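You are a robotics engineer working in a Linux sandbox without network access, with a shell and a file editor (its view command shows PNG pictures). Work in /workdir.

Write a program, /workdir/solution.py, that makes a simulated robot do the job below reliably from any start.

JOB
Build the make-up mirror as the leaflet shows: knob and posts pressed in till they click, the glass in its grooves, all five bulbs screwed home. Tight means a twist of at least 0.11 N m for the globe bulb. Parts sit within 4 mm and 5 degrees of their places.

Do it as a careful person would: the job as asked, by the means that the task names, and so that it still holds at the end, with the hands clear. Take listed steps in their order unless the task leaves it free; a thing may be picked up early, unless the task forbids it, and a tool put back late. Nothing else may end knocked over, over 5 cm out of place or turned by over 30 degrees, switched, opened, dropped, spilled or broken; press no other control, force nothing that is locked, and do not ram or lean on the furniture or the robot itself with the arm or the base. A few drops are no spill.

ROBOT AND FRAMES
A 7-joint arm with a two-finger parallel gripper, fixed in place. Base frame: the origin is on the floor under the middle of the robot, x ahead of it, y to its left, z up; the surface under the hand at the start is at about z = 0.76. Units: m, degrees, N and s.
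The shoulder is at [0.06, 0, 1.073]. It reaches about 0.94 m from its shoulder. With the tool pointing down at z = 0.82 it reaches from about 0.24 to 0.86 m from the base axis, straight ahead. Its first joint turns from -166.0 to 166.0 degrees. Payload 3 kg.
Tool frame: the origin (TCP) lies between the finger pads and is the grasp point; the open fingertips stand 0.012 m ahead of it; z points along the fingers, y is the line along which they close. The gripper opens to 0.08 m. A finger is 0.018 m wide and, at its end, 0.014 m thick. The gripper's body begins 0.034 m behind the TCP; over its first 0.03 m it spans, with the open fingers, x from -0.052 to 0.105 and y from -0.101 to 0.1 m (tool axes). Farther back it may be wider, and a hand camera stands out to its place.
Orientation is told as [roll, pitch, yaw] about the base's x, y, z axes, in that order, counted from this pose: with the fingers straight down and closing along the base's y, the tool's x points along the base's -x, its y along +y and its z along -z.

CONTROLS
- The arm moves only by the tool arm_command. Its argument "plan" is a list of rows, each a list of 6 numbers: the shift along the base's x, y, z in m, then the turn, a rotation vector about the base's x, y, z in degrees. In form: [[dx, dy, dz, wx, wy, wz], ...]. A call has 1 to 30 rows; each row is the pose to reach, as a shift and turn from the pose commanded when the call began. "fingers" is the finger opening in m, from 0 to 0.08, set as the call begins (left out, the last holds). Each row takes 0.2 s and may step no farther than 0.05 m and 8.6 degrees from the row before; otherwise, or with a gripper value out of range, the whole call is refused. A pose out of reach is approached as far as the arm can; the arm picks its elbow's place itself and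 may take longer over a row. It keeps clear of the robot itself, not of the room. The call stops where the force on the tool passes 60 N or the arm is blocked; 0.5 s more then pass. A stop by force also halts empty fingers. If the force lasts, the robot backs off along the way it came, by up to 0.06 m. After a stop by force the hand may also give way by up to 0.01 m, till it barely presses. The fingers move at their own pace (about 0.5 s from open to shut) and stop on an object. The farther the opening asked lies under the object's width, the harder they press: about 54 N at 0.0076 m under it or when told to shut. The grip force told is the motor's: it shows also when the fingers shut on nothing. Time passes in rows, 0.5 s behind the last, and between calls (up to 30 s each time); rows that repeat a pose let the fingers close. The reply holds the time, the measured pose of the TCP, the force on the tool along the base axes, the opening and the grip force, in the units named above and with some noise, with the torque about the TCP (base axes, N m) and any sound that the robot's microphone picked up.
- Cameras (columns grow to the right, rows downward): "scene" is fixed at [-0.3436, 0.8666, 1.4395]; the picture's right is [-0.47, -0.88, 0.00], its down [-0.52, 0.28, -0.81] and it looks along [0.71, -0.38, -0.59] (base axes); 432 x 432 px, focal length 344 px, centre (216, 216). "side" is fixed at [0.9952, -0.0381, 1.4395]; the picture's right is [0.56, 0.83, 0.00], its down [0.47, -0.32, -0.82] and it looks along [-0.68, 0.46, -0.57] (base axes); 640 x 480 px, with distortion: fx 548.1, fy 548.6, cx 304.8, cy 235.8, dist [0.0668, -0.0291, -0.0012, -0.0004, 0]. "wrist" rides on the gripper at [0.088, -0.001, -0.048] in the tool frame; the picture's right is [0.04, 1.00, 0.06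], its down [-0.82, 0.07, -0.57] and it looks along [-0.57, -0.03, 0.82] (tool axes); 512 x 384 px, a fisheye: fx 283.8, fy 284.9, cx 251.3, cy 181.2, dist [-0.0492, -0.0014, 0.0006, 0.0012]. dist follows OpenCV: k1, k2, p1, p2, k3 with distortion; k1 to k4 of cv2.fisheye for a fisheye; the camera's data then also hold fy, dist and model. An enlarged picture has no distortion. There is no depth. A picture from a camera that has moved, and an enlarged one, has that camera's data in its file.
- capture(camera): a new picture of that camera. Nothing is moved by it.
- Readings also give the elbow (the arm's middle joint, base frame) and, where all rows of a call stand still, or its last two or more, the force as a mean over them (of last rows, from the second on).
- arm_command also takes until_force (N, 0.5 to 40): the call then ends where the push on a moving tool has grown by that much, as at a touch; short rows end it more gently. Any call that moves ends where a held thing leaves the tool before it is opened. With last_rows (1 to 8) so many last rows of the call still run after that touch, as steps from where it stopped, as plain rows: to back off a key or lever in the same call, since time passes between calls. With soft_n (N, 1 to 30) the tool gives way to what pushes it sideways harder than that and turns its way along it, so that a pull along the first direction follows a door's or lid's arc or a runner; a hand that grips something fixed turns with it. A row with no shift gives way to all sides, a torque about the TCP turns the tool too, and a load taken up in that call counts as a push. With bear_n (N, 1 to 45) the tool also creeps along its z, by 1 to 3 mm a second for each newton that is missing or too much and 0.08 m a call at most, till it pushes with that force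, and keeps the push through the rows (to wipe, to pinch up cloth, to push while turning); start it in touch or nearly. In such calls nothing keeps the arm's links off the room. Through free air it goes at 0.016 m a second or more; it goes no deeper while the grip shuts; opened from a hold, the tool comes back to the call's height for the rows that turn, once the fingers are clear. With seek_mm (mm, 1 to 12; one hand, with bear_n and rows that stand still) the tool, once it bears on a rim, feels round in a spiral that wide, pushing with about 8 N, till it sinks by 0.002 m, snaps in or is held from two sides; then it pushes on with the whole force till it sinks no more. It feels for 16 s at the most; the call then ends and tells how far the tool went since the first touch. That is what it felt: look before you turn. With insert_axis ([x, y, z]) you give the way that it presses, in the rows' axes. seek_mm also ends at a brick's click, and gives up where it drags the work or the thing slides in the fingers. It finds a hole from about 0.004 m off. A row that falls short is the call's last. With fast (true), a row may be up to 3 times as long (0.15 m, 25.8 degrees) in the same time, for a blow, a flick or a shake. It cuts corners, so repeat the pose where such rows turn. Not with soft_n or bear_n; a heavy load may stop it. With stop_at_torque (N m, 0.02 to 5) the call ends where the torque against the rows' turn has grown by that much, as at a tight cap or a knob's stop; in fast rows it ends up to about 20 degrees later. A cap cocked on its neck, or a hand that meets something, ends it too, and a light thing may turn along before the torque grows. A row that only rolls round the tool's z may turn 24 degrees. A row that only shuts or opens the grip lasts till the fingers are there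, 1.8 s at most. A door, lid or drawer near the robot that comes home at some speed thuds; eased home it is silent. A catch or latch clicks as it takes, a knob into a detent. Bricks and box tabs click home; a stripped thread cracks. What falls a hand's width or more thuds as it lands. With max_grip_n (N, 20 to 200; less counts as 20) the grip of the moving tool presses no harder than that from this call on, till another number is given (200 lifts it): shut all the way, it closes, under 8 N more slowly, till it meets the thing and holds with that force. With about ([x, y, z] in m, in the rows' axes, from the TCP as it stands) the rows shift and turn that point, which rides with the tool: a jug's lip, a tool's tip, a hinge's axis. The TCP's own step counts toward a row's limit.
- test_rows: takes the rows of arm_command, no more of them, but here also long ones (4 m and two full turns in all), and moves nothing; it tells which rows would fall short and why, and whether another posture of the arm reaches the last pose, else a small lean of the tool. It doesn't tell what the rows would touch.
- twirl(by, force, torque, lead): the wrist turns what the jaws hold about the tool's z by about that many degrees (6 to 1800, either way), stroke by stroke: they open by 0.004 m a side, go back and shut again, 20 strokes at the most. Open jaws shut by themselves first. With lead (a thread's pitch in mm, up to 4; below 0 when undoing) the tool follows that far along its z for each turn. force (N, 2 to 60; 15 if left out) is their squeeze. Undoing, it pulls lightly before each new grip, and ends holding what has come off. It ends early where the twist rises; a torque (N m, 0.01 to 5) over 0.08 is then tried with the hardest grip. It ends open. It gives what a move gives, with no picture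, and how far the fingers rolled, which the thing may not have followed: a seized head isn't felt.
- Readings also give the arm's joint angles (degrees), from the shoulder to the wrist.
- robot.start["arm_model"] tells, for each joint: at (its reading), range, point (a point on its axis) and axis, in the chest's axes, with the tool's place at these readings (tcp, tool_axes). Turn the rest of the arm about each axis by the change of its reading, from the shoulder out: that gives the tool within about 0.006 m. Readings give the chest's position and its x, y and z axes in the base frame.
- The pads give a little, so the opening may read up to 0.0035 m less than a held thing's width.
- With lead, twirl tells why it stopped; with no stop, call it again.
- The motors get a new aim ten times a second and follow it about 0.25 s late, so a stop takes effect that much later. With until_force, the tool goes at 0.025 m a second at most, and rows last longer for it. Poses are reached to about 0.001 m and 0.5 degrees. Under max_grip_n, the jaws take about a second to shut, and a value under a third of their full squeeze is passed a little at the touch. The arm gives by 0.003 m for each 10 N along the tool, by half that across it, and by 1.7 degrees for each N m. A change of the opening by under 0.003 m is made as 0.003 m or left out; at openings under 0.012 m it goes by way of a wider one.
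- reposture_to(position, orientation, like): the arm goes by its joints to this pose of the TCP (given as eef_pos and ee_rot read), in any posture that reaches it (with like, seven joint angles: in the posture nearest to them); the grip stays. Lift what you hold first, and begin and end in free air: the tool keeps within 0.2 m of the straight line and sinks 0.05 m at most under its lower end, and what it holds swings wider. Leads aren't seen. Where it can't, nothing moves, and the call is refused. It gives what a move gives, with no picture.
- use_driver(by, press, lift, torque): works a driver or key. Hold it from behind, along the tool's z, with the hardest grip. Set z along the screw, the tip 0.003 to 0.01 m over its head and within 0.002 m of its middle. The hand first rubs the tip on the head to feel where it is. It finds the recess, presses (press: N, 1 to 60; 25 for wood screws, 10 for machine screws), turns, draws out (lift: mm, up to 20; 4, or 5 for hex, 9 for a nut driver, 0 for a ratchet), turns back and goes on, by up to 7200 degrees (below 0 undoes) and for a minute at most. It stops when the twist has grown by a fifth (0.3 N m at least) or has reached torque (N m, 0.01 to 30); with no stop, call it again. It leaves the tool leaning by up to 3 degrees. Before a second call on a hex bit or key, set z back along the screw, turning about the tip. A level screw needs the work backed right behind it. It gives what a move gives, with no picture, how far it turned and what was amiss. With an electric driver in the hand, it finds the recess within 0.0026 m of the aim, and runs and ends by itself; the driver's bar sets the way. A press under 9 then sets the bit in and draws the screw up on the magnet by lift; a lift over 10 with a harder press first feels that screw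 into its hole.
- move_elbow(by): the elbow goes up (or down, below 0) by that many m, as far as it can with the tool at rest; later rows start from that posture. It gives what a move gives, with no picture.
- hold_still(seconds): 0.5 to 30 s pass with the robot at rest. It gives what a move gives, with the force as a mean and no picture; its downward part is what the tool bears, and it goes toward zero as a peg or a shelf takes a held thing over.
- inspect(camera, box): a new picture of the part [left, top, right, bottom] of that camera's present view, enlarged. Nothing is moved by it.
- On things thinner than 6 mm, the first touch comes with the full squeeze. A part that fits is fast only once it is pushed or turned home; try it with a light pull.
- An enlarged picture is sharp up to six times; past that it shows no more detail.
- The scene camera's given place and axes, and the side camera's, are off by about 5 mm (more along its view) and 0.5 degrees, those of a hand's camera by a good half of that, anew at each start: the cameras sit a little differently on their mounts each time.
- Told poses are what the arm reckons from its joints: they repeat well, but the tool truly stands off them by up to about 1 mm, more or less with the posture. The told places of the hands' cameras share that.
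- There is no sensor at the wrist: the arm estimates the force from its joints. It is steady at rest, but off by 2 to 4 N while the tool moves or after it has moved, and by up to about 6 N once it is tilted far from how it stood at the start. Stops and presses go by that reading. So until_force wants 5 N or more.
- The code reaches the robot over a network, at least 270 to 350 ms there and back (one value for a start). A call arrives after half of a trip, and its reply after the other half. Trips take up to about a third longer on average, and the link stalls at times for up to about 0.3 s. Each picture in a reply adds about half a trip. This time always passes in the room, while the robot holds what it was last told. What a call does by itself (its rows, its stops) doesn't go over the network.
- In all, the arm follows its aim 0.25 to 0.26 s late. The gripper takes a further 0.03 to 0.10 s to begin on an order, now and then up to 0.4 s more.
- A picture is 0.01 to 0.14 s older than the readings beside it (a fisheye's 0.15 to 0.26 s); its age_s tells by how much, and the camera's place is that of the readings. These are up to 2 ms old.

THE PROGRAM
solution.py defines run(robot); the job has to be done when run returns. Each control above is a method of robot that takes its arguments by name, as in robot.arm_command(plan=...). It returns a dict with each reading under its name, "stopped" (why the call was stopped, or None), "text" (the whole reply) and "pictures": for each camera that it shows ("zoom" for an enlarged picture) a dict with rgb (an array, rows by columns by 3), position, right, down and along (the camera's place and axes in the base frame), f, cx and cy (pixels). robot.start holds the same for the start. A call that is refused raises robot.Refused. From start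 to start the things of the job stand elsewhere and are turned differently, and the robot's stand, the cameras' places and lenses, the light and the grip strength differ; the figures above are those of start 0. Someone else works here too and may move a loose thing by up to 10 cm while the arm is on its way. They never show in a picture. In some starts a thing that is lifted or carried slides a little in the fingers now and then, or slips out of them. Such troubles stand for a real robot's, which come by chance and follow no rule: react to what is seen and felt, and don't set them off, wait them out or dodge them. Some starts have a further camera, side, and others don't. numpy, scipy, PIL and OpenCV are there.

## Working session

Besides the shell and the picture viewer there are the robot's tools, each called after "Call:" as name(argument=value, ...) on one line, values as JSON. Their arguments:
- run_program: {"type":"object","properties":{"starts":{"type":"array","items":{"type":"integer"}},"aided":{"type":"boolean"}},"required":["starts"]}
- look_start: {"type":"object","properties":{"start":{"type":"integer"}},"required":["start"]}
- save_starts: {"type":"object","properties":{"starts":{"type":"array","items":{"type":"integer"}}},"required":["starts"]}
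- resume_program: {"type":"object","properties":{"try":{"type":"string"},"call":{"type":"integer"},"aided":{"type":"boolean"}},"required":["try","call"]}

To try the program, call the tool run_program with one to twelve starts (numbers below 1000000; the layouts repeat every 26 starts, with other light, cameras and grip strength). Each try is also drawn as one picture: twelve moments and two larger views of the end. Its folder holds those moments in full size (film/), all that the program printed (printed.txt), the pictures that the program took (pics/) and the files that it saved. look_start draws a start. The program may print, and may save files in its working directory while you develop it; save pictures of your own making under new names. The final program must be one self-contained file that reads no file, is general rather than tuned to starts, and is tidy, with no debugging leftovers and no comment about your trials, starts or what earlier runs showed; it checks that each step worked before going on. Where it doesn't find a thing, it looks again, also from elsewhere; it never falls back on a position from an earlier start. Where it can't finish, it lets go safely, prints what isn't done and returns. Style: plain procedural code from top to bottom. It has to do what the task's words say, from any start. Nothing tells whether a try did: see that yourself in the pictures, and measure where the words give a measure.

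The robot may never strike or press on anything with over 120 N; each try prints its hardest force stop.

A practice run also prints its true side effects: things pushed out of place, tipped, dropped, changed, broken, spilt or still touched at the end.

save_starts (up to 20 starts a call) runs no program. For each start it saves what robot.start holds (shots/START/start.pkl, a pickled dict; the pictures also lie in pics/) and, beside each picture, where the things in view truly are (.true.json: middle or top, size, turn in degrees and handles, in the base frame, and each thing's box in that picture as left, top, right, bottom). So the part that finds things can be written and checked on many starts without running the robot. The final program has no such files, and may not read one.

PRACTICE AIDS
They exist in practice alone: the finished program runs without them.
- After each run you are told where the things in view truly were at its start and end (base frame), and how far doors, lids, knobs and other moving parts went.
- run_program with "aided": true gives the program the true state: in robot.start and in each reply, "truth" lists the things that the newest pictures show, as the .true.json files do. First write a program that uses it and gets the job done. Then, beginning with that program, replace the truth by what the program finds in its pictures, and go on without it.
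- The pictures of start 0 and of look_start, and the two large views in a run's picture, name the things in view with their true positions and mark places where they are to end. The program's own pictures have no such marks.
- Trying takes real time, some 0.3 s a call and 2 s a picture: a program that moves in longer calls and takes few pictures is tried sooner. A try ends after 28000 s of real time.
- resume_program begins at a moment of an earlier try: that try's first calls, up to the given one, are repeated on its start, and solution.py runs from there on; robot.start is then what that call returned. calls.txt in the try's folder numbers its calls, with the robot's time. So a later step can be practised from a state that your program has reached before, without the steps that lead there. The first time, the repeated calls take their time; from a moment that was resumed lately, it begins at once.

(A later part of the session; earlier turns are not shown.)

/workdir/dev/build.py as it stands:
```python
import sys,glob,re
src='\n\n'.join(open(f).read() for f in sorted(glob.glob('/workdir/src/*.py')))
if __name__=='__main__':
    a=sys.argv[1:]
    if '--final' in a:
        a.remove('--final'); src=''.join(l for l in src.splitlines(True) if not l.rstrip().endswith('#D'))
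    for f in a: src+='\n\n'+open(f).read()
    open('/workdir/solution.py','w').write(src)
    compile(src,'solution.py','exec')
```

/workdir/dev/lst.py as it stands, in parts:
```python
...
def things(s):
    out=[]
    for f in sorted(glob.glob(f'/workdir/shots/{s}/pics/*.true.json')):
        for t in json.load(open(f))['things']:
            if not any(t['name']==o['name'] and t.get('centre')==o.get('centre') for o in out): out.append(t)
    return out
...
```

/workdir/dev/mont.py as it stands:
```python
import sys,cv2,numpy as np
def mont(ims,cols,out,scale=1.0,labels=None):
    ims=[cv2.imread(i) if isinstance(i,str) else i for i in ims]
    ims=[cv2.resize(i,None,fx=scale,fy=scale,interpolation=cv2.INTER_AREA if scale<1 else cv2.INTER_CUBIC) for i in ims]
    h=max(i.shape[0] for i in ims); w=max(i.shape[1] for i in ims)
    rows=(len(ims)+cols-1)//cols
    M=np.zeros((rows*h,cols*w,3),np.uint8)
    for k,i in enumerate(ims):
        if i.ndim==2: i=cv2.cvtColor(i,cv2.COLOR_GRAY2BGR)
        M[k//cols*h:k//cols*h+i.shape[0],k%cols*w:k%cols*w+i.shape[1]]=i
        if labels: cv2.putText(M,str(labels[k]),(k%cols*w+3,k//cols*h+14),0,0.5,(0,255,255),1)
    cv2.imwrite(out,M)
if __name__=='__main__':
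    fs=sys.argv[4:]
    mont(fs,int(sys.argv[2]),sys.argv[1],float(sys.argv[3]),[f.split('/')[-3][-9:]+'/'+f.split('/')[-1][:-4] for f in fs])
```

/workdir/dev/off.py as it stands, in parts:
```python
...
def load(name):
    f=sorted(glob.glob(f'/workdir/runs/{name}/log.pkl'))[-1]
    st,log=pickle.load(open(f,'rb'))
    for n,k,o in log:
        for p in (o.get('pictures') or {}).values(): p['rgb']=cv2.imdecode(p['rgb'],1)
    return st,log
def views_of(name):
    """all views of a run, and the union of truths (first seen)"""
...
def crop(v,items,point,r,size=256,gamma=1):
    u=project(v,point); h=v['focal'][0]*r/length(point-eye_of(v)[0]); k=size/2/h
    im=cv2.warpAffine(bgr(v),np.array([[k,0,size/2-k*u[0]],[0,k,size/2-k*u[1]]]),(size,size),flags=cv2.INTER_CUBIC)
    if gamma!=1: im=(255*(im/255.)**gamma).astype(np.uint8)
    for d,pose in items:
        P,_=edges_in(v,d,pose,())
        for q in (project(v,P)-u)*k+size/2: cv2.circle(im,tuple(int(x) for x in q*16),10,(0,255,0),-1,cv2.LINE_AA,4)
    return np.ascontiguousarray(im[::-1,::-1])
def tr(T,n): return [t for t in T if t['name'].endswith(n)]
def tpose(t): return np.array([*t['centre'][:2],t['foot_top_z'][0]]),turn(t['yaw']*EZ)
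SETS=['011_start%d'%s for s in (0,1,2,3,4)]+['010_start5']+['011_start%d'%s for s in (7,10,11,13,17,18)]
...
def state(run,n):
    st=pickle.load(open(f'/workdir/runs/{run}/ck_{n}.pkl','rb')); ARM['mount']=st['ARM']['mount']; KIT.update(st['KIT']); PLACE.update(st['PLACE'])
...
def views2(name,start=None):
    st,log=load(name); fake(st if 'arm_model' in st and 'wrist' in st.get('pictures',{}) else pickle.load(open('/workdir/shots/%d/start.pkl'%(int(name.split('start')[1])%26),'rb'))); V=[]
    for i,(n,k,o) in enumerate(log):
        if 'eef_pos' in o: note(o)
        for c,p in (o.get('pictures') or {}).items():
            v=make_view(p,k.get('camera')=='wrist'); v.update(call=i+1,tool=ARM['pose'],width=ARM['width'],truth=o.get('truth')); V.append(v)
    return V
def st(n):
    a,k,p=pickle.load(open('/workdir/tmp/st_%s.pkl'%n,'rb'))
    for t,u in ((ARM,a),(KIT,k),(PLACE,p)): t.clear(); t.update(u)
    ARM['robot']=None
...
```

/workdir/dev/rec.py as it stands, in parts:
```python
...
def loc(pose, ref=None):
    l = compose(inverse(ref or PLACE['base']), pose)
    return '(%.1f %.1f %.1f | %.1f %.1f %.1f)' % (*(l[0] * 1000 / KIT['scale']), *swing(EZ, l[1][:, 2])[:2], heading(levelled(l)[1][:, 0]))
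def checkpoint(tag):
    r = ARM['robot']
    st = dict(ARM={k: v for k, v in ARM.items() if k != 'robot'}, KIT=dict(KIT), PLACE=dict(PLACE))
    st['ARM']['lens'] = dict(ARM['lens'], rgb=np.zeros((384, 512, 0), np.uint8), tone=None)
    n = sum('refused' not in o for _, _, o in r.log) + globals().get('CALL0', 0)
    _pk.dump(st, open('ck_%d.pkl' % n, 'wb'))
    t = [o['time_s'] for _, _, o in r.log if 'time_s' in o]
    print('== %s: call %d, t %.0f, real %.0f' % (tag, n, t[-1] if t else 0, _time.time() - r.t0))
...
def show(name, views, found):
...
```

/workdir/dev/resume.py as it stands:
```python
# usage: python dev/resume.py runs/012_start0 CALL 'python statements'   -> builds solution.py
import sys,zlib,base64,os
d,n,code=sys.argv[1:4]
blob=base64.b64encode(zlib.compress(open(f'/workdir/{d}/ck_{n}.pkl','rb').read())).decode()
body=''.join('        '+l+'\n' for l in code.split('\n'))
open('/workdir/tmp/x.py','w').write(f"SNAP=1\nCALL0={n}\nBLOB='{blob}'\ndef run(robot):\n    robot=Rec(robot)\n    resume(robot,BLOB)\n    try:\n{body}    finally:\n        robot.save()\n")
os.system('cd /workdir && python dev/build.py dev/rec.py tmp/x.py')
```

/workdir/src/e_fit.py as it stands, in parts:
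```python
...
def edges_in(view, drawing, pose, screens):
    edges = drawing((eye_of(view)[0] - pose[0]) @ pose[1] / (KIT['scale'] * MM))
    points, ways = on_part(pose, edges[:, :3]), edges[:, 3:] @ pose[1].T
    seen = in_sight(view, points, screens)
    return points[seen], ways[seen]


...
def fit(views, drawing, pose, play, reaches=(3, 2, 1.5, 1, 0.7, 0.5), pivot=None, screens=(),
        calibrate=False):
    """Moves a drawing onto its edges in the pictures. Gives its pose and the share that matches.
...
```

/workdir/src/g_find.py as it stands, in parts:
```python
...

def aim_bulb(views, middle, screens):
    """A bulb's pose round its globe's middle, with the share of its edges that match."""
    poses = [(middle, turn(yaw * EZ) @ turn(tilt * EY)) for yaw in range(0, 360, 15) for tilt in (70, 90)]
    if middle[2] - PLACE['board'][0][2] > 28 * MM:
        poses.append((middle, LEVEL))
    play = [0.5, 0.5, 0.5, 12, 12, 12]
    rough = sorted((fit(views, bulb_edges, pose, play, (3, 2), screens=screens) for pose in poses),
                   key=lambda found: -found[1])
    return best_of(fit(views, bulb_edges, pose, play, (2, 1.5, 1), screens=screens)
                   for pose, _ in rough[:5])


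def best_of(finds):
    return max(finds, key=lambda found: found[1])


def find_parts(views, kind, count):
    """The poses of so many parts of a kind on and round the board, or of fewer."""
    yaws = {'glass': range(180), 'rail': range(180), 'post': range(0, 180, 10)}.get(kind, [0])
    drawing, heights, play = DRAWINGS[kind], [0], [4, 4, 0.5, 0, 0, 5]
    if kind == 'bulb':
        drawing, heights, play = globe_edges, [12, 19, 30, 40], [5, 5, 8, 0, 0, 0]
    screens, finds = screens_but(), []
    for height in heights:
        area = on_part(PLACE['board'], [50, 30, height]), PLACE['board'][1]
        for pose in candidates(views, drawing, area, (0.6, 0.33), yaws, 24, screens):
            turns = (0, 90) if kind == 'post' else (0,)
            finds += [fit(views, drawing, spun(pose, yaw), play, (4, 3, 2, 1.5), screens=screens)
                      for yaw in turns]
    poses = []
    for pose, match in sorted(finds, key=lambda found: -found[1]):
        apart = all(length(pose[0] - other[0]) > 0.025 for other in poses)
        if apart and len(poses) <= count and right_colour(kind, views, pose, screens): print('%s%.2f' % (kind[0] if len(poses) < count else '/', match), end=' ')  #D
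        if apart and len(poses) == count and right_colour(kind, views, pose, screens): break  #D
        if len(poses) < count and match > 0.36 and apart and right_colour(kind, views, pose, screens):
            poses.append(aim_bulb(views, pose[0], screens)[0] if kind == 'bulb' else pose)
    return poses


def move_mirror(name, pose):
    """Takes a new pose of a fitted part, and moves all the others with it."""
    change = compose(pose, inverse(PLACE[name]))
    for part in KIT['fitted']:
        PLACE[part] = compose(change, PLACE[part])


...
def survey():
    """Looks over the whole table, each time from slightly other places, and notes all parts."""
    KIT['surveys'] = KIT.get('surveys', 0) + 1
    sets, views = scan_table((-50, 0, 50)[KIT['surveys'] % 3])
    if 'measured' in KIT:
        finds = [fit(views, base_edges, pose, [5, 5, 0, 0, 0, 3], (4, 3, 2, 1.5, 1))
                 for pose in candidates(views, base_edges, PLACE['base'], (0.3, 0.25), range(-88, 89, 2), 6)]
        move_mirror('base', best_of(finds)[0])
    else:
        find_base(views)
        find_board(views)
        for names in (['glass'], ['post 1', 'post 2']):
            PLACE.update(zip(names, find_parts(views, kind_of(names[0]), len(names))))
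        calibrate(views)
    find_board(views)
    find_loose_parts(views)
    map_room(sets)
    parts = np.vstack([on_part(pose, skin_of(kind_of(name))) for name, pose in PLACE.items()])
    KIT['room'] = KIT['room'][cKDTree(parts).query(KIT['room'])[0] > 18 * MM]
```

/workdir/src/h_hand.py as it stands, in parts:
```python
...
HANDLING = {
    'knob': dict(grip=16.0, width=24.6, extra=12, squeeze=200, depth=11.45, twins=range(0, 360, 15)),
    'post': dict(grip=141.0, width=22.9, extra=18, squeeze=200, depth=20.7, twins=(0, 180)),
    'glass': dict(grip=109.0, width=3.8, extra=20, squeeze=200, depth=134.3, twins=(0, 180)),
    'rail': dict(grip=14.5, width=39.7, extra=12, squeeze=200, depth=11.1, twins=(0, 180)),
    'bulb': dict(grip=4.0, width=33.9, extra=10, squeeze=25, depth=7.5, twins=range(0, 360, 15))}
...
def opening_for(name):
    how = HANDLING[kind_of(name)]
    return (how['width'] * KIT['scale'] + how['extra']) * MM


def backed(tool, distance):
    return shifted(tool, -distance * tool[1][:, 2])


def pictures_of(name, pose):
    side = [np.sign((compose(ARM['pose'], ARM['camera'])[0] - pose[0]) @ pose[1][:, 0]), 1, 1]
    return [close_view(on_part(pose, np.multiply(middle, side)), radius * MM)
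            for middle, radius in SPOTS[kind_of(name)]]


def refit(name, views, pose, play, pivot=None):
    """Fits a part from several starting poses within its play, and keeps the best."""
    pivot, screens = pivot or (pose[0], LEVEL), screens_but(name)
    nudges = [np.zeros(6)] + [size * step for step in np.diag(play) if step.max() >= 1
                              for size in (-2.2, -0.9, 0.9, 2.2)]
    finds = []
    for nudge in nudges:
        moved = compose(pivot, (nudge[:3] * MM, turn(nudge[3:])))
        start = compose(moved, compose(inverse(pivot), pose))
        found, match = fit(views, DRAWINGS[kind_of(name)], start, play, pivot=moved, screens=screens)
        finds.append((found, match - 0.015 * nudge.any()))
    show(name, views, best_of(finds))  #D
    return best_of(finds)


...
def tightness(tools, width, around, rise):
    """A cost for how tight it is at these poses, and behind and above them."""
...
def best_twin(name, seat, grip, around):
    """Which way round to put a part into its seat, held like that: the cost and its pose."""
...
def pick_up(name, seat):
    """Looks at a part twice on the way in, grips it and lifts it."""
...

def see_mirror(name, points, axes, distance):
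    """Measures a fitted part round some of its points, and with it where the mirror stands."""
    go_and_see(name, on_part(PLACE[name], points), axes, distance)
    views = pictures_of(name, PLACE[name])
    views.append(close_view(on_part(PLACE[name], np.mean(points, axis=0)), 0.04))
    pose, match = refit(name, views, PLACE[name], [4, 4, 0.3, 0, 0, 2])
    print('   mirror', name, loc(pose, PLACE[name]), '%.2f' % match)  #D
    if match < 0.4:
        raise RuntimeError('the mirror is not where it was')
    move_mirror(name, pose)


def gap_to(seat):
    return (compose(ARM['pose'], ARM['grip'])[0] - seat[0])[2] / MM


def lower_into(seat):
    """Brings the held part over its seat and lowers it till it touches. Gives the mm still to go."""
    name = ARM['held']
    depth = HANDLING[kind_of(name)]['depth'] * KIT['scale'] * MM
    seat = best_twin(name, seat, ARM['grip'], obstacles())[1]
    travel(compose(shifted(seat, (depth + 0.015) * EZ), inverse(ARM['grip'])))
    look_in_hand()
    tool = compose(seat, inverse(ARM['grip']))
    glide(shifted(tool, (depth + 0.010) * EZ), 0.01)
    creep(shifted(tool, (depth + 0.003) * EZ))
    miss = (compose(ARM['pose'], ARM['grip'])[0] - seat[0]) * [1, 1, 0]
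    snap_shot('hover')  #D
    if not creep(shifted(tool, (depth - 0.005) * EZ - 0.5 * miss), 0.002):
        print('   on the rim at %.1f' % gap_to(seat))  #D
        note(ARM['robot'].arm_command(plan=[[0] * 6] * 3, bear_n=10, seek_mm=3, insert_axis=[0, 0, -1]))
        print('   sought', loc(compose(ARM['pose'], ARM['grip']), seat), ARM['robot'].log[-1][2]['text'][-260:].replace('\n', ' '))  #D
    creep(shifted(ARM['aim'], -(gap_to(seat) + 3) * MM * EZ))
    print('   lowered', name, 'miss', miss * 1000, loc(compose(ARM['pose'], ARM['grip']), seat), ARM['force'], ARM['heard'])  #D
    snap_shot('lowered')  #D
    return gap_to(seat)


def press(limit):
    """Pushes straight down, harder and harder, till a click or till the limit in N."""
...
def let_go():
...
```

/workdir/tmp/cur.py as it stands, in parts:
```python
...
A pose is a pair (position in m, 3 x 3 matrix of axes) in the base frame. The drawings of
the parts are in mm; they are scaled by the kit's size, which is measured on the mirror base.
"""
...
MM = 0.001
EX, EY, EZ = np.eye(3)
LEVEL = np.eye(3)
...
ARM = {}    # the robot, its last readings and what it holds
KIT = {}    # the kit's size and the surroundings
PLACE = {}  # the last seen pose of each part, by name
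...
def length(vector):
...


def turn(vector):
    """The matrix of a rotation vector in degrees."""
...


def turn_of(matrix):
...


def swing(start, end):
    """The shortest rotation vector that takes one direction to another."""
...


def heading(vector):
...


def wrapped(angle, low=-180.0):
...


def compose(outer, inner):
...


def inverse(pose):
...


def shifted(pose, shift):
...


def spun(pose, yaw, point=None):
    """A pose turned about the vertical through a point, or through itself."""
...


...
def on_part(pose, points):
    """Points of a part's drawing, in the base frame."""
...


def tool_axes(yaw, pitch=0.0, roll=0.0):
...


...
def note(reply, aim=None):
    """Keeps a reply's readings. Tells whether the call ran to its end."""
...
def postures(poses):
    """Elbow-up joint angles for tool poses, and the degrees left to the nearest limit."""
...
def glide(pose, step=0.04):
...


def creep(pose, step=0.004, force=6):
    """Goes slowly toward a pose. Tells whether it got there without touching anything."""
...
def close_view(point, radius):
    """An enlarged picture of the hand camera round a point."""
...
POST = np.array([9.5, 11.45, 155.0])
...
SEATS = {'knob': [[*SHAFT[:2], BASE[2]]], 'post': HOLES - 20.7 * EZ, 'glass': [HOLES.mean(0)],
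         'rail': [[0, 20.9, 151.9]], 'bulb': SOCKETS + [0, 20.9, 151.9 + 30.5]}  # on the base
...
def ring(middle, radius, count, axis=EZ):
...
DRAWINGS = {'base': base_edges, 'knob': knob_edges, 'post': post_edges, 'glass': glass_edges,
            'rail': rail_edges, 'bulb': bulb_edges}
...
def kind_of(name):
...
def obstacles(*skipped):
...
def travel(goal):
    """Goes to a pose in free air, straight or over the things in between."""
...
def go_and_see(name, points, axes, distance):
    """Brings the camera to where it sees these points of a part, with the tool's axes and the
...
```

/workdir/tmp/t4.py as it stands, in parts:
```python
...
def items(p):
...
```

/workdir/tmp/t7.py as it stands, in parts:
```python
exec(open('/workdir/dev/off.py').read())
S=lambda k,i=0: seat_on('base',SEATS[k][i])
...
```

View /workdir/tmp/a.png

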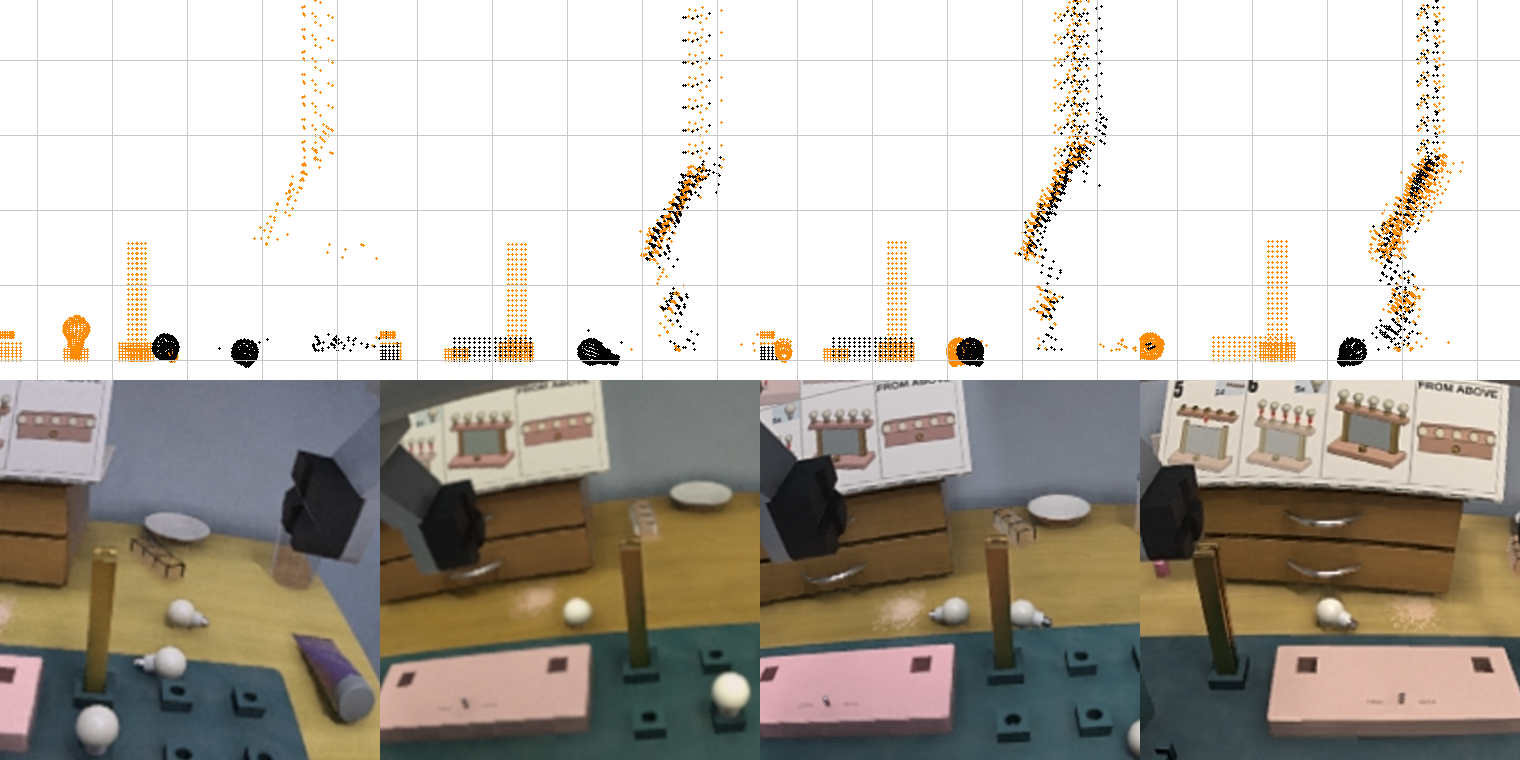

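```bash
cd /workdir && cat dev/lst.py | head -30; cat > tmp/t8.py <<'E'
exec(open('/workdir/dev/off.py').read())
for n in (3,5,11,4):
    V,T=views_of([s for s in SETS if s.endswith('start%d'%n)][0])
    st(n); B=PLACE['base']
    for t in T:
        if 'vanity' in t['name'] or 'leaflet' in t['name']:
            print(n,t['name'][:18],((np.array(t['centre'])-B[0])@B[1]/MM).round(),t.get('size'),'yaw %.0f'%wrapped(t['yaw']-heading(B[1][:,0])),(np.array(t['foot_top_z'])-B[0][2]).round(3)*1000,{k:v for k,v in t.items() if 'handle' in k} if n==11 else '')
for s in range(19):
    T=things(s); b=tr(T,'mirror base')
    if not b: continue
    B=tpose(b[0]); B=(B[0],B[1] if B[1][:,1]@B[0]>0 else B[1]@turn(180*EZ))
    print(s,[(((np.array(t['centre'])-B[0])@B[1]/MM).round()[:2].tolist(),round(length(np.subtract(t['centre'][:2],[.06,0])),2)) for t in tr(T,'bulb') if ((np.array(t['centre'])-B[0])@B[1])[1]>.06],len(tr(T,'bulb')))
E
python tmp/t8.py
```

```text
import json,glob,pickle,sys,numpy as np
def things(s):
    out=[]
    for f in sorted(glob.glob(f'/workdir/shots/{s}/pics/*.true.json')):
        for t in json.load(open(f))['things']:
            if not any(t['name']==o['name'] and t.get('centre')==o.get('centre') for o in out): out.append(t)
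    return out
if __name__=='__main__':
  for s in range(19):
    T=things(s)
    b=[t for t in T if 'base' in t['name']][0]
    a=np.radians(b['yaw']); R=np.array([[np.cos(a),np.sin(a)],[-np.sin(a),np.cos(a)]])
    st=pickle.load(open(f'/workdir/shots/{s}/start.pkl','rb'))
    L=lambda p:tuple(int(x) for x in (R@(np.array(p[:2])-b['centre'][:2])*1000).round())
    print('==',s,b['centre'],b['size'],b['yaw'],b['foot_top_z'],'eef',st['eef_pos'],st['ee_rot'][2],'sh',L([0.06,0]),round(st['chest position'][2],3),len(st['pictures']))
    o=''
    for t in T:
        if t is b: continue
        n=t['name'].split()[-1]
        if n in('glass','rail','knob','post','bulb'):
          o+=' %s%s y%d%s;'%(n[0],L(t['centre']),round((t['yaw']-b['yaw']+180)%360-180),' t%d'%t['tilt'] if t['tilt'] else '')
    print(o)
    print('   ',{t['name'].split()[-1]:tuple(int(x*1000+.5) for x in t['size']) for t in T if t['name'].split()[-1] in('glass','rail','knob','post','bulb')})
3 make-up mirror lea [-59. 313. 289.] [0.42, 0.193, 0.265] yaw 2 [157. 422.] Traceback (most recent call last):
  File "/workdir/tmp/t8.py", line 7, in <module>
    print(n,t['name'][:18],((np.array(t['centre'])-B[0])@B[1]/MM).round(),t.get('size'),'yaw %.0f'%wrapped(t['yaw']-heading(B[1][:,0])),(np.array(t['foot_top_z'])-B[0][2]).round(3)*1000,{k:v for k,v in t.items() if 'handle' in k} if n==11 else '')
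                                                                                                           ~^^^^^^^
KeyError: 'yaw'
```

```bash
cd /workdir && sed -i "s/wrapped(t\['yaw'\]/wrapped(t.get('yaw',0)/; s/np.array(t\['foot_top_z'\])/np.array(t.get('foot_top_z',[0,0]))/; s/if 'vanity' in t\['name'\] or/if t['name']=='vanity chest' or ('drawer' in t['name'] and n==11) or/" tmp/t8.py && python tmp/t8.py | cut -c1-260
```

```text
3 make-up mirror lea [-59. 313. 289.] [0.42, 0.193, 0.265] yaw 2 [157. 422.] 
3 vanity chest [-60. 346. 182.] [0.214, 0.352, 0.37] yaw 92 [ -3. 367.] 
5 make-up mirror lea [-68. 292. 287.] [0.42, 0.193, 0.265] yaw 5 [154. 420.] 
5 vanity chest [-70. 324. 179.] [0.214, 0.352, 0.37] yaw 95 [ -6. 364.] 
11 make-up mirror lea [-72. 277. 288.] [0.42, 0.193, 0.265] yaw -7 [155. 420.] {}
11 upper vanity chest [-72. 282. 100.] None yaw 43 [-757. -757.] {'handles': [[0.378, 0.723, 0.867]]}
11 vanity chest [-67. 310. 180.] [0.214, 0.352, 0.37] yaw 83 [ -5. 365.] {}
11 lower vanity chest [-72. 282.  29.] None yaw 43 [-757. -757.] {'handles': [[0.378, 0.723, 0.796]]}
4 make-up mirror lea [-73. 241. 286.] [0.42, 0.193, 0.265] yaw 0 [154. 419.] 
4 vanity chest [-74. 275. 179.] [0.214, 0.352, 0.37] yaw 90 [ -6. 364.] 
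0 [([230.0, 82.0], 0.65)] 5
1 [([284.0, 176.0], 0.86), ([242.0, 73.0], 0.76)] 5
2 [([182.0, 124.0], 0.74)] 5
3 [([99.0, 141.0], 0.72)] 5
4 [([231.0, 71.0], 0.71)] 5
5 [([210.0, 114.0], 0.75), ([110.0, 132.0], 0.78)] 5
6 [([330.0, 99.0], 0.73), ([228.0, 129.0], 0.74)] 5
7 [([256.0, 71.0], 0.68)] 5
8 [([369.0, 62.0], 0.64), ([71.0, 162.0], 0.73)] 5
9 [([368.0, 87.0], 0.78), ([235.0, 91.0], 0.77)] 5
10 [([371.0, 72.0], 0.67), ([250.0, 83.0], 0.65)] 5
11 [([-62.0, 130.0], 0.74)] 5
12 [([350.0, 124.0], 0.7), ([-6.0, 126.0], 0.77)] 5
13 [([246.0, 115.0], 0.69)] 5
14 [([114.0, 132.0], 0.78)] 5
15 [([349.0, 67.0], 0.61), ([265.0, 103.0], 0.63)] 5
16 [([408.0, 155.0], 0.67), ([122.0, 122.0], 0.66)] 5
17 [([349.0, 136.0], 0.78), ([163.0, 118.0], 0.76)] 5
18 [([265.0, 95.0], 0.75)] 5
```

```bash
cd /workdir
python - <<'E'
p='/workdir/src/h_hand.py'; s=open(p).read()
a=s.index("def see_mirror"); b=s.index("def gap_to")
s=s[:a]+s[b:]
s=s.replace("""    seat = best_twin(name, seat, ARM['grip'], obstacles())[1]
    travel(compose(shifted(seat, (depth + 0.015)""","""    seat = way_into(seat)
    travel(compose(shifted(seat, (depth + 0.015)""")
s=s.replace("def gap_to(seat):","""def way_into(seat):
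    cost, pose = best_twin(ARM['held'], seat, ARM['grip'], obstacles())
    if cost == np.inf:
        raise RuntimeError(f'there is no room to put the {kind_of(ARM["held"])} in')
    return pose


def gap_to(seat):""")
s=s.replace("-(gap_to(seat) + 3) * MM * EZ","-(gap_to(seat) + 6) * MM * EZ")
open(p,'w').write(s)
E
cat > src/i_steps.py <<'E'
# ------------------------------------------------------------------ the leaflet's steps

def seat_at(point):
    return on_part(PLACE['base'], point), PLACE['base'][1]


def vacant(kind):
    """The seats for a kind of part that are still empty, as points of the base's drawing."""
    taken = [PLACE[name][0] for name in KIT['fitted'] if kind_of(name) == kind]
    return [np.array(point) for point in SEATS[kind]
            if all(length(seat_at(point)[0] - other) > 0.025 for other in taken)]


def see_seat(kind, point, axes):
    """Measures where the mirror stands, on the parts that make up a seat."""
    hosts = {'knob': ['base'], 'post': ['base'], 'bulb': ['rail']}.get(kind, ['post 1', 'post 2'])
    mouths = [seat_at(point + HANDLING[kind]['depth'] * EZ)[0]]
    if len(hosts) > 1:
        mouths = [on_part(PLACE[host], POST[2] * EZ) for host in hosts]
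    rims = np.vstack([ring(mouth + MM * EZ, 0.013, 4)[:, :3] for mouth in mouths])
    go_and_see(hosts[0], rims, axes, 0.17 if kind in ('knob', 'bulb') else 0.24)
    changes = []
    for host, mouth in zip(hosts, mouths):
        views = pictures_of(host, PLACE[host]) + [close_view(mouth, 0.04) for _ in range(2 - len(hosts))]
        lean = 0.3 * (len(hosts) - 1)
        pose, match = refit(host, views, PLACE[host], [3, 3, 0.3, lean, lean, 1.5])
        print('   seat:', host, loc(pose, PLACE[host]), '%.2f' % match)  #D
        if match < 0.4:
            raise RuntimeError('the mirror is not where it was')
        changes.append(compose(pose, inverse(PLACE[host])))
    found = [change[0] + change[1] @ mouth for change, mouth in zip(changes, mouths)]
    yaw = turn_of(changes[0][1])[2]
    if len(hosts) > 1:
        yaw = heading(found[1] - found[0]) - heading(mouths[1] - mouths[0])
    shift = (np.mean(found, axis=0) - np.mean(mouths, axis=0)) * [1, 1, 0]
    move_mirror(shifted(spun(PLACE['base'], yaw, np.mean(mouths, axis=0)), shift))


def put_in(name, point):
    """Takes a part to its seat, and presses it home if it is one that clicks."""
    kind = kind_of(name)
    if not ARM['held']:
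        pick_up(name, seat_at(point))
        checkpoint(name + ' held')  #D
    axes = way_into(seat_at(point))[1] @ ARM['grip'][1].T
    see_seat(kind, point, turn((kind == 'bulb') * swing(axes[:, 2], -EZ)) @ axes)
    ARM['heard'] = ''
    if abs(lower_into(seat_at(point))) > 4:
        raise RuntimeError(f'the {kind} did not go in')
    if kind in ('knob', 'post', 'rail'):
        press(52)
    let_go()
    PLACE[name] = seat_at(point)
    KIT['fitted'].add(name)
    print('   seated', offset_of(name))  #D


def offset_of(name):
    """Looks at a fitted part. Gives how far it is from its seat along the base's axes, in mm."""
    lean = 6 if kind_of(name) == 'bulb' else 0.7
    pose, match = refit(name, pictures_of(name, PLACE[name]), PLACE[name], [1, 1, 2, lean, lean, 0.7])
    print('   offset', name, loc(pose, PLACE[name]), '%.2f' % match)  #D
    if match < 0.3:
        raise RuntimeError(f'the {kind_of(name)} is not to be seen in its seat')
    return compose(inverse(PLACE[name]), pose)[0] / MM


def tool_over(name, point, width):
    """The pose with the most room in which the hand, pointing down, is at a point."""
    tools = [(point, tool_axes(yaw)) for yaw in range(0, 360, 15)]
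    costs = tightness(tools, width, obstacles(name), 0.04) + np.abs(postures(tools)[0][:, 6] + 90) / 200
    if costs.min() == np.inf:
        raise RuntimeError(f'there is no room over the {kind_of(name)}')
    return tools[costs.argmin()]


def screw_home(name, torque=0.17):
    tool = tool_over(name, on_part(PLACE[name], HANDLING['bulb']['grip'] * EZ), opening_for(name))
    travel(backed(tool, 0.04))
    offset_of(name)
    if not creep(tool):
        raise RuntimeError('the fingers met something beside the bulb')
    checkpoint(name + ' in socket')  #D
    reply = ARM['robot'].twirl(by=900, force=15, torque=torque, lead=2.8)
    note(reply)
    print('   twirl', (ARM['pose'][0] - tool[0]) * 1000, reply['text'].replace('\n', '; '))  #D
    checkpoint(name + ' tight')  #D
    glide(backed(ARM['aim'], 0.045), 0.012)
    offset_of(name)
E
python - <<'E'
p='/workdir/src/g_find.py'; s=open(p).read()
s=s.replace('''def move_mirror(name, pose):
    """Takes a new pose of a fitted part, and moves all the others with it."""
    change = compose(pose, inverse(PLACE[name]))''','''def move_mirror(pose):
    """Takes a new pose of the base, and moves all the fitted parts with it."""
    change = compose(pose, inverse(PLACE['base']))''').replace("move_mirror('base', best_of","move_mirror(best_of")
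open(p,'w').write(s)
E
python dev/resume.py runs/015_start0 217 "press(54)
let_go()
KIT['fitted'].add('rail')
for n,p in (('knob',SEATS['knob'][0]),('post 1',SEATS['post'][1]),('post 2',SEATS['post'][0]),('glass',SEATS['glass'][0]),('rail',SEATS['rail'][0])): PLACE[n]=seat_at(p)
offset_of('rail')
for n,i in (('bulb 1',0),('bulb 4',1)):
    put_in(n,SEATS['bulb'][i]); screw_home(n)"
```

```text
(no output)
```

Call:
resume_program(try="015_start0", call=217, aided=true)

```text
start 0: the program crashed; ended at 607 s after 77 calls; force stops 0; side effects: mir bulb0 is still touched; picture: runs/016_start0/film.png
truly, at the start (base frame, m): mirror base middle [0.34, 0.526, 0.786], turned -47.0 degrees; mirror glass middle [0.101, 0.667, 0.826], turned 51.0 degrees; bulb rail middle [0.412, 0.242, 0.784], turned -47.0 degrees; dimmer knob middle [0.164, 0.441, 0.775], turned 81.0 degrees; grooved post middle [0.243, 0.675, 0.843], turned -41.0 degrees; grooved post middle [0.483, 0.421, 0.843], turned 133.0 degrees; globe bulb middle [0.532, 0.252, 0.796], turned 168.0 degrees; globe bulb middle [0.559, 0.185, 0.776], turned 77.0 degrees; globe bulb middle [0.237, 0.359, 0.779], turned -91.0 degrees; globe bulb middle [0.556, 0.329, 0.779], turned 99.0 degrees; globe bulb middle [0.557, 0.414, 0.779], turned 153.0 degrees; face wash tube cap middle [0.692, 0.23, 0.792], turned 132.0 degrees; teal work board middle [0.305, 0.493, 0.774], turned -47.0 degrees; face wash tube middle [0.753, 0.284, 0.776], turned 132.0 degrees
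truly, at the end (base frame, m): mirror base middle [0.337, 0.525, 0.786], turned -48.0 degrees; mirror glass middle [0.353, 0.539, 0.854], turned -48.0 degrees; bulb rail middle [0.352, 0.539, 0.935], turned 132.0 degrees; dimmer knob middle [0.315, 0.504, 0.803], turned 95.0 degrees; grooved post middle [0.292, 0.605, 0.851], turned -48.0 degrees; grooved post middle [0.413, 0.472, 0.851], turned 133.0 degrees; globe bulb middle [0.312, 0.58, 0.98], turned -131.0 degrees; globe bulb middle [0.559, 0.185, 0.776], turned 76.0 degrees; globe bulb middle [0.275, 0.623, 0.967], turned 132.0 degrees; globe bulb middle [0.556, 0.329, 0.779], turned 99.0 degrees; globe bulb middle [0.557, 0.414, 0.779], turned 153.0 degrees; teal work board middle [0.305, 0.493, 0.774], turned -47.0 degrees; make-up mirror leaflet middle [0.515, 0.798, 1.053], turned -58.0 degrees; upper vanity chest drawer middle [0.519, 0.8, 0.865], slid to 0.0 (shut 0.0, open 0.15); lower vanity chest drawer middle [0.519, 0.8, 0.794], slid to 0.0 (shut 0.0, open 0.15); vanity chest middle [0.544, 0.816, 0.945], turned 32.0 degrees
truly, parts that move: upper vanity chest drawer slides from 0 (shut) to 150 (open) mm: 0 at the start, 0 to 0 on the way, 0 at the end; lower vanity chest drawer slides from 0 (shut) to 150 (open) mm: 0 at the start, 0 to 0 on the way, 0 at the end; swing mirror turns from -15 (shut) to 18 (open) degrees: 0 at the start, 0 to 0 on the way, 0 at the end
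1 0.0 | 7.6 6.6 -0.0) 0.79
   seated [0.77 0.09 0.03]
   offset bulb 1 (1.0 -0.4 0.5 | -9.9 6.0 0.3) 0.89
== bulb 1 in socket: call 261, t 465, real 94
   twirl [ 0.46 -1.63 -4.6 ] time_s: 529.1; eef_pos: [0.2759, 0.6211, 0.9826]; ee_rot: [0.4, 0.1, 88.2]; ft_force: [1.8, -0.3, 0.4]; mean force: [1.81, -0.44, 0.41]; ft_torque: [0.07, 0.37, 0.06]; width: 0.0508; finger_force: 0.1; joint angles: [43.9, 27.1, 31.1, 98.7, -15.6, 58.8, -7.8]; elbow: [0.1799, 0.174, 1.3221]; chest position: [0.0001, -0.0002, 1.073]; chest axes: [[1.0, 0.0, 0.0], [0.0, 1.0, 0.0], [0.0, 0.0, 1.0]]; fingers rolled: 831.0; strokes: 7; stopped: the twist at the wrist rose to the torque asked for
== bulb 1 tight: call 262, t 529, real 165
   offset bulb 1 (0.9 0.5 -5.9 | 12.1 13.1 0.1) 0.96
   grasp bulb 4 1.8 (332.3 -49.3 43.4 | 0.0 -0.0 67.3)
   locate bulb 4 (332.5 -48.6 40.8 | 12.0 17.3 45.1) change (0.6 0.3 0.5 | 21.9 1.0 1.2) 0.92
   grasp bulb 4 2.1 (333.4 -49.2 43.7 | 11.4 16.4 145.2)
   locate bulb 4 (332.5 -48.4 40.7 | 26.9 33.4 45.7) change (0.1 0.1 -0.2 | 22.0 1.0 1.2) 0.92
   grasp bulb 4 3.1 (333.7 -49.3 43.3 | 18.8 23.4 -38.9)
   locate bulb 4 (332.5 -48.4 40.7 | 9.9 16.3 46.0) change (-0.0 0.0 -0.1 | -24.1 0.3 -0.7) 0.93
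   grasp bulb 4 2.1 (333.4 -48.9 43.5 | 10.3 17.1 -31.1)
   locate bulb 4 (332.5 -48.4 40.8 | 3.9 4.5 44.7) change (-0.0 -0.0 0.1 | -12.6 -3.9 -1.1) 0.91
   gripped 32.7 off [-0.01  0.14  0.42] [ 1.2  0.  -0.4]
== bulb 4 held: call 280, t 570, real 201
   seat: rail (0.8 -2.2 0.1 | 0.0 0.0 -1.2) 0.92
   in hand bulb 4 (0.0 -0.1 -0.1 | -18.8 -4.9 0.4) 0.94
   on the rim at 6.2
   sought (-1.5 -0.9 5.0 | -0.2 -0.2 1.1) w: [0.214, 0.1481, 1.321] joints allow a turn about the tool's z of: [50.0, -320.0] the tool went since the first touch: [-0.0004, -0.0018, -0.0011] chest position: [0.0001, -0.0004, 1.073] chest axes: [[1.0, 0.0, 0.0], [0.0, 1.0, 0.0002], [0.0, -0.0002, 1.0]]
   lowered bulb 4 miss [0.53 0.67 0.  ] (-1.5 0.0 5.5 | -0.3 -0.3 1.1) [ 2.3 -1.2  1.4] 
Traceback (most recent call last):
  File "solution.py", line 1338, in run
    put_in(n,SEATS['bulb'][i]); screw_home(n)
    ~~~~~~^^^^^^^^^^^^^^^^^^^^
  File "solution.py", line 1210, in put_in
    raise RuntimeError(f'the {kind} did not go in')
RuntimeError: the bulb did not go in
```

```bash
cd /workdir && head -14 runs/016_start0/printed.txt | cut -c1-200; ls runs/016_start0/*.jpg | xargs -n1 basename | tr '\n' ' '; cd runs/016_start0; python ../../dev/mont.py ../../tmp/m.png 4 0.7 $(ls f*.jpg | grep -v rail | sed -n '3,8p;12,16p')
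```

```text
resumed; pose off [ 0.   0.3 -0.1]
   pressed [ 0.4  0.8 -0.3] [-0.8 -1.4 58. ] 
   offset rail (-0.3 0.6 -0.1 | -0.2 -0.1 0.3) 0.91
   grasp bulb 1 4.8 (43.5 -182.3 20.0 | -20.2 -22.1 137.6)
   locate bulb 1 (44.9 -183.0 17.7 | -44.9 -49.4 131.4) change (-0.2 -0.4 0.0 | -0.1 -0.9 -0.8) 0.90
   grasp bulb 1 4.7 (43.8 -182.0 20.3 | -20.2 -22.2 137.7)
   locate bulb 1 (45.0 -183.0 17.5 | -44.6 -49.1 130.1) change (0.1 -0.1 -0.1 | 0.0 -0.4 -1.3) 0.89
   gripped 32.7 off [ 0.02  0.22 -0.3 ] [ 0.5 -2.1  0.2]
== bulb 1 held: call 243, t 435, real 59
   seat: rail (-1.1 0.2 0.1 | -0.0 0.0 0.2) 0.85
   in hand bulb 1 (0.9 -0.2 0.1 | -0.2 0.1 -1.1) 0.92
   lowered bulb 1 miss [-0.14  0.28  0.  ] (-0.1 -0.7 0.3 | 0.0 -0.1 -0.0) [ 2.  -0.9  1.7] 
   offset bulb 1 (0.8 0.1 0.0 | 7.6 6.6 -0.0) 0.79
   seated [0.77 0.09 0.03]
f001_rail_91.jpg f002_bulb1_88.jpg f003_bulb1_84.jpg f004_rail_85.jpg f005_bulb1_91.jpg f006_hover.jpg f007_lowered.jpg f008_bulb1_79.jpg f009_bulb1_88.jpg f010_bulb1_95.jpg f011_bulb4_90.jpg f012_bulb4_88.jpg f013_bulb4_82.jpg f014_bulb4_84.jpg f015_rail_91.jpg f016_bulb4_94.jpg f017_hover.jpg f018_lowered.jpg Traceback (most recent call last):
  File "/workdir/runs/016_start0/../../dev/mont.py", line 15, in <module>
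    mont(fs,int(sys.argv[2]),sys.argv[1],float(sys.argv[3]),[f.split('/')[-3][-9:]+'/'+f.split('/')[-1][:-4] for f in fs])
                                                             ~~~~~~~~~~~~^^^^
IndexError: list index out of range
```

View /workdir/tmp/m.png

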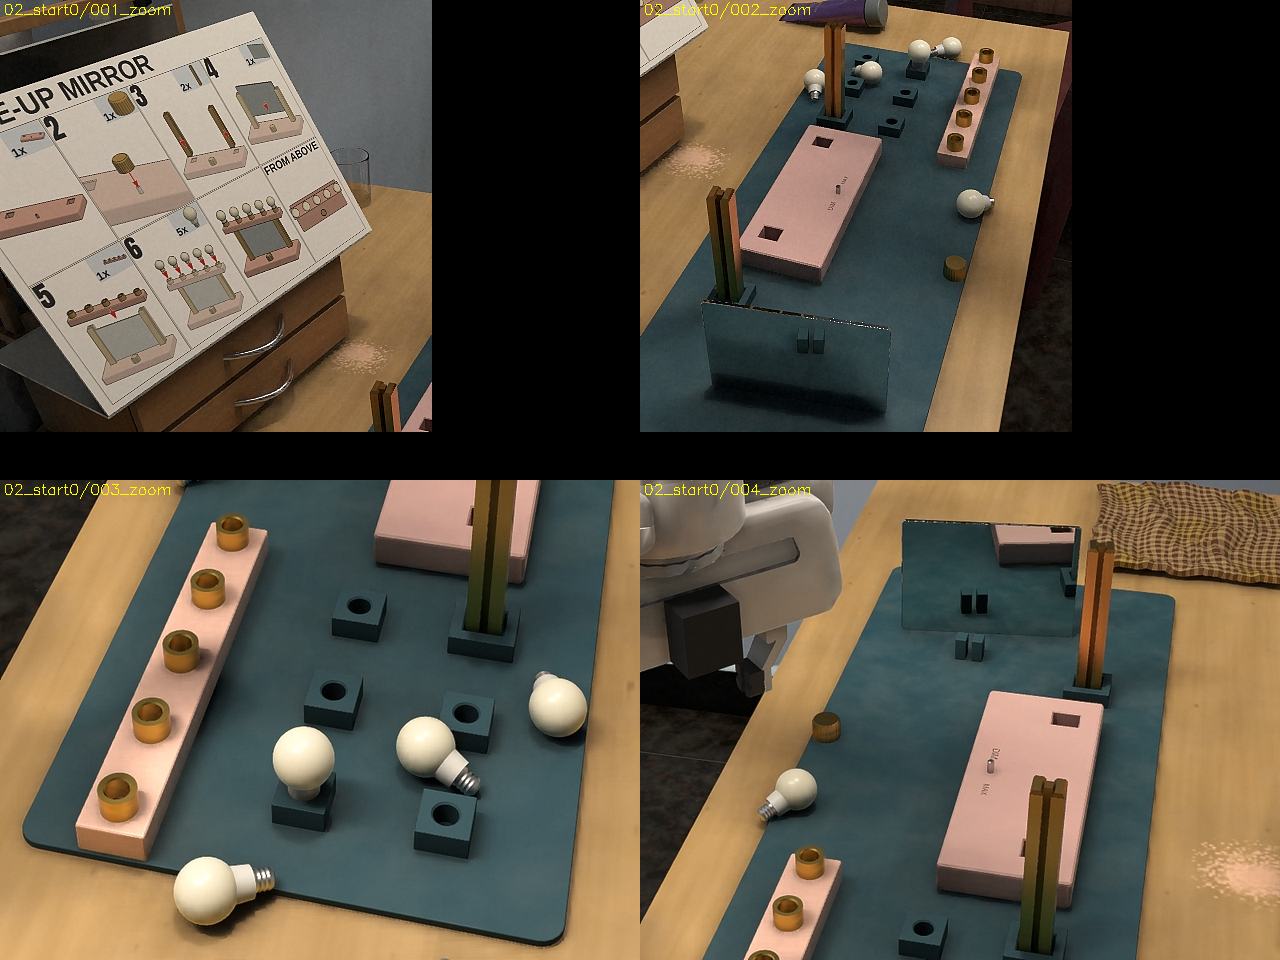

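```bash
cd /workdir && python dev/mont.py tmp/m.png 4 0.6 runs/016_start0/f0{05,06,07,08,10,16,17,18}*.jpg
```

```text
(no output)
```

View /workdir/tmp/m.png

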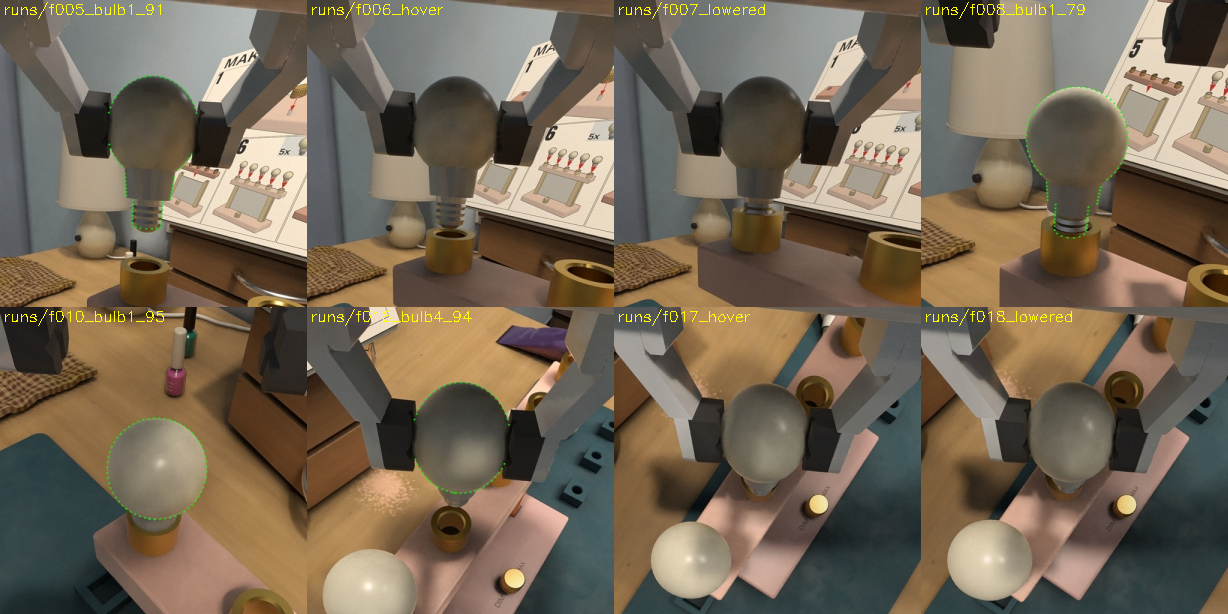

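```bash
cd /workdir && python - <<'E'
p='/workdir/src/g_find.py'; s=open(p).read()
old=s[s.index("def aim_bulb"):s.index("def find_parts")]
new='''def aim_bulb(views, middle, screens):
    """A bulb's pose round its globe's middle."""
    poses = [(middle, turn(yaw * EZ) @ turn(tilt * EY)) for yaw in range(0, 360, 15) for tilt in (70, 90)]
    if middle[2] - PLACE['board'][0][2] > 28 * MM:
        poses.append((middle, LEVEL))
    for reaches, kept in (((3, 2), 5), ((2, 1.5, 1), 1)):
        finds = [fit(views, bulb_edges, pose, [0.5, 0.5, 0.5, 8, 8, 12], reaches, screens=screens)
                 for pose in poses]
        poses = [pose for pose, _ in ranked(views, bulb_edges, finds, screens)[:kept]]
    return poses[0]


'''
s=s.replace(old,new).replace("aim_bulb(views, pose[0], screens)[0]","aim_bulb(views, pose[0], screens)"); open(p,'w').write(s)
p='/workdir/src/e_fit.py'; s=open(p).read()
s+='''

def best_of(finds):
    return max(finds, key=lambda found: found[1])


def ranked(views, drawing, finds, screens):
    """The finds by how many edges match beyond chance, so that none wins by hiding its edges."""
    counts = [sum(len(edges_in(view, drawing, pose, screens)[0]) for view in views) for pose, _ in finds]
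    return [finds[k] for k in np.argsort([(0.35 - found[1]) * count for found, count in zip(finds, counts)])]
'''
open(p,'w').write(s)
p='/workdir/src/h_hand.py'; s=open(p).read()
s=s.replace("""    show(name, views, best_of(finds))  #D
    return best_of(finds)""","""    show(name, views, ranked(views, DRAWINGS[kind_of(name)], finds, screens)[0])  #D
    return ranked(views, DRAWINGS[kind_of(name)], finds, screens)[0]""")
open(p,'w').write(s)
E
cat > tmp/t5.py <<'E'
exec(open('/workdir/dev/off.py').read())
V=views2('016_start0'); state('016_start0',243)
grip=pickle.load(open('/workdir/runs/016_start0/ck_243.pkl','rb'))['ARM']['grip']
print([(v['call']+217,round(v['width']*1000)) for v in V])
v=[v for v in V if v['call']+217>243][3]; ARM['held']='bulb 1'
pose,m=refit('bulb 1',[v],compose(v['tool'],grip),[2,.4,2,5,8,5],v['tool']); print(m)
im=crop(v,[(bulb_edges,pose)],on_part(pose,-28*EZ),0.016,500,0.6)
state('016_start0',280); grip=pickle.load(open('/workdir/runs/016_start0/ck_280.pkl','rb'))['ARM']['grip']
v=[v for v in V if v['call']+217>280][3]; ARM['held']='bulb 4'
pose,m=refit('bulb 4',[v],compose(v['tool'],grip),[2,.4,2,5,8,5],v['tool']); print(m,loc(pose),[t['tilt'] for t in tr(v['truth'],'bulb')])
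im2=crop(v,[(bulb_edges,pose)],on_part(pose,-28*EZ),0.016,500,0.6)
cv2.imwrite('/workdir/tmp/a.png',np.hstack([im,im2]))
E
python tmp/t5.py
python dev/resume.py runs/016_start0 262 "def rd(tag):
    r=robot.hold_still(seconds=0.5); note(r); print(tag,r['ee_rot'],r['ft_torque'],r['ft_force'],r['width'],ARM['heard'])
def tru():
    r=robot.capture(camera='wrist'); print([(t['name'][-4:],t['centre'],t['yaw']) for t in r['truth'] if t['name'][-4:] in ('base','rail') or ('bulb' in t['name'] and t['centre'][2]>.9)])
tru(); rd('open'); set_fingers(0,40); rd('shut')
for k in range(6):
    follow([spun(ARM['aim'],-1.0)]); rd(k)
tru()
set_fingers(0.044); rd('open')
for tq in (0.25,0.35,0.5):
    r=robot.twirl(by=90,force=15,torque=tq,lead=2.8); note(r); print(tq,r['time_s'],r['fingers rolled'],r['strokes'],r['stopped'],r.get('heard')); tru()"
```

```text
[(232, 52), (233, 52), (236, 80), (239, 44), (245, 33), (246, 33), (247, 33), (249, 33), (252, 33), (255, 33), (258, 44), (260, 44), (264, 51), (268, 80), (271, 44), (274, 44), (276, 44), (283, 33), (284, 33), (285, 33), (287, 33), (290, 33), (294, 33)]
0.9187227382550316
0.9446322127230051 (-55.2 19.6 241.0 | 9.2 -16.8 104.2) [6, 82, 0, 72, 72]
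```

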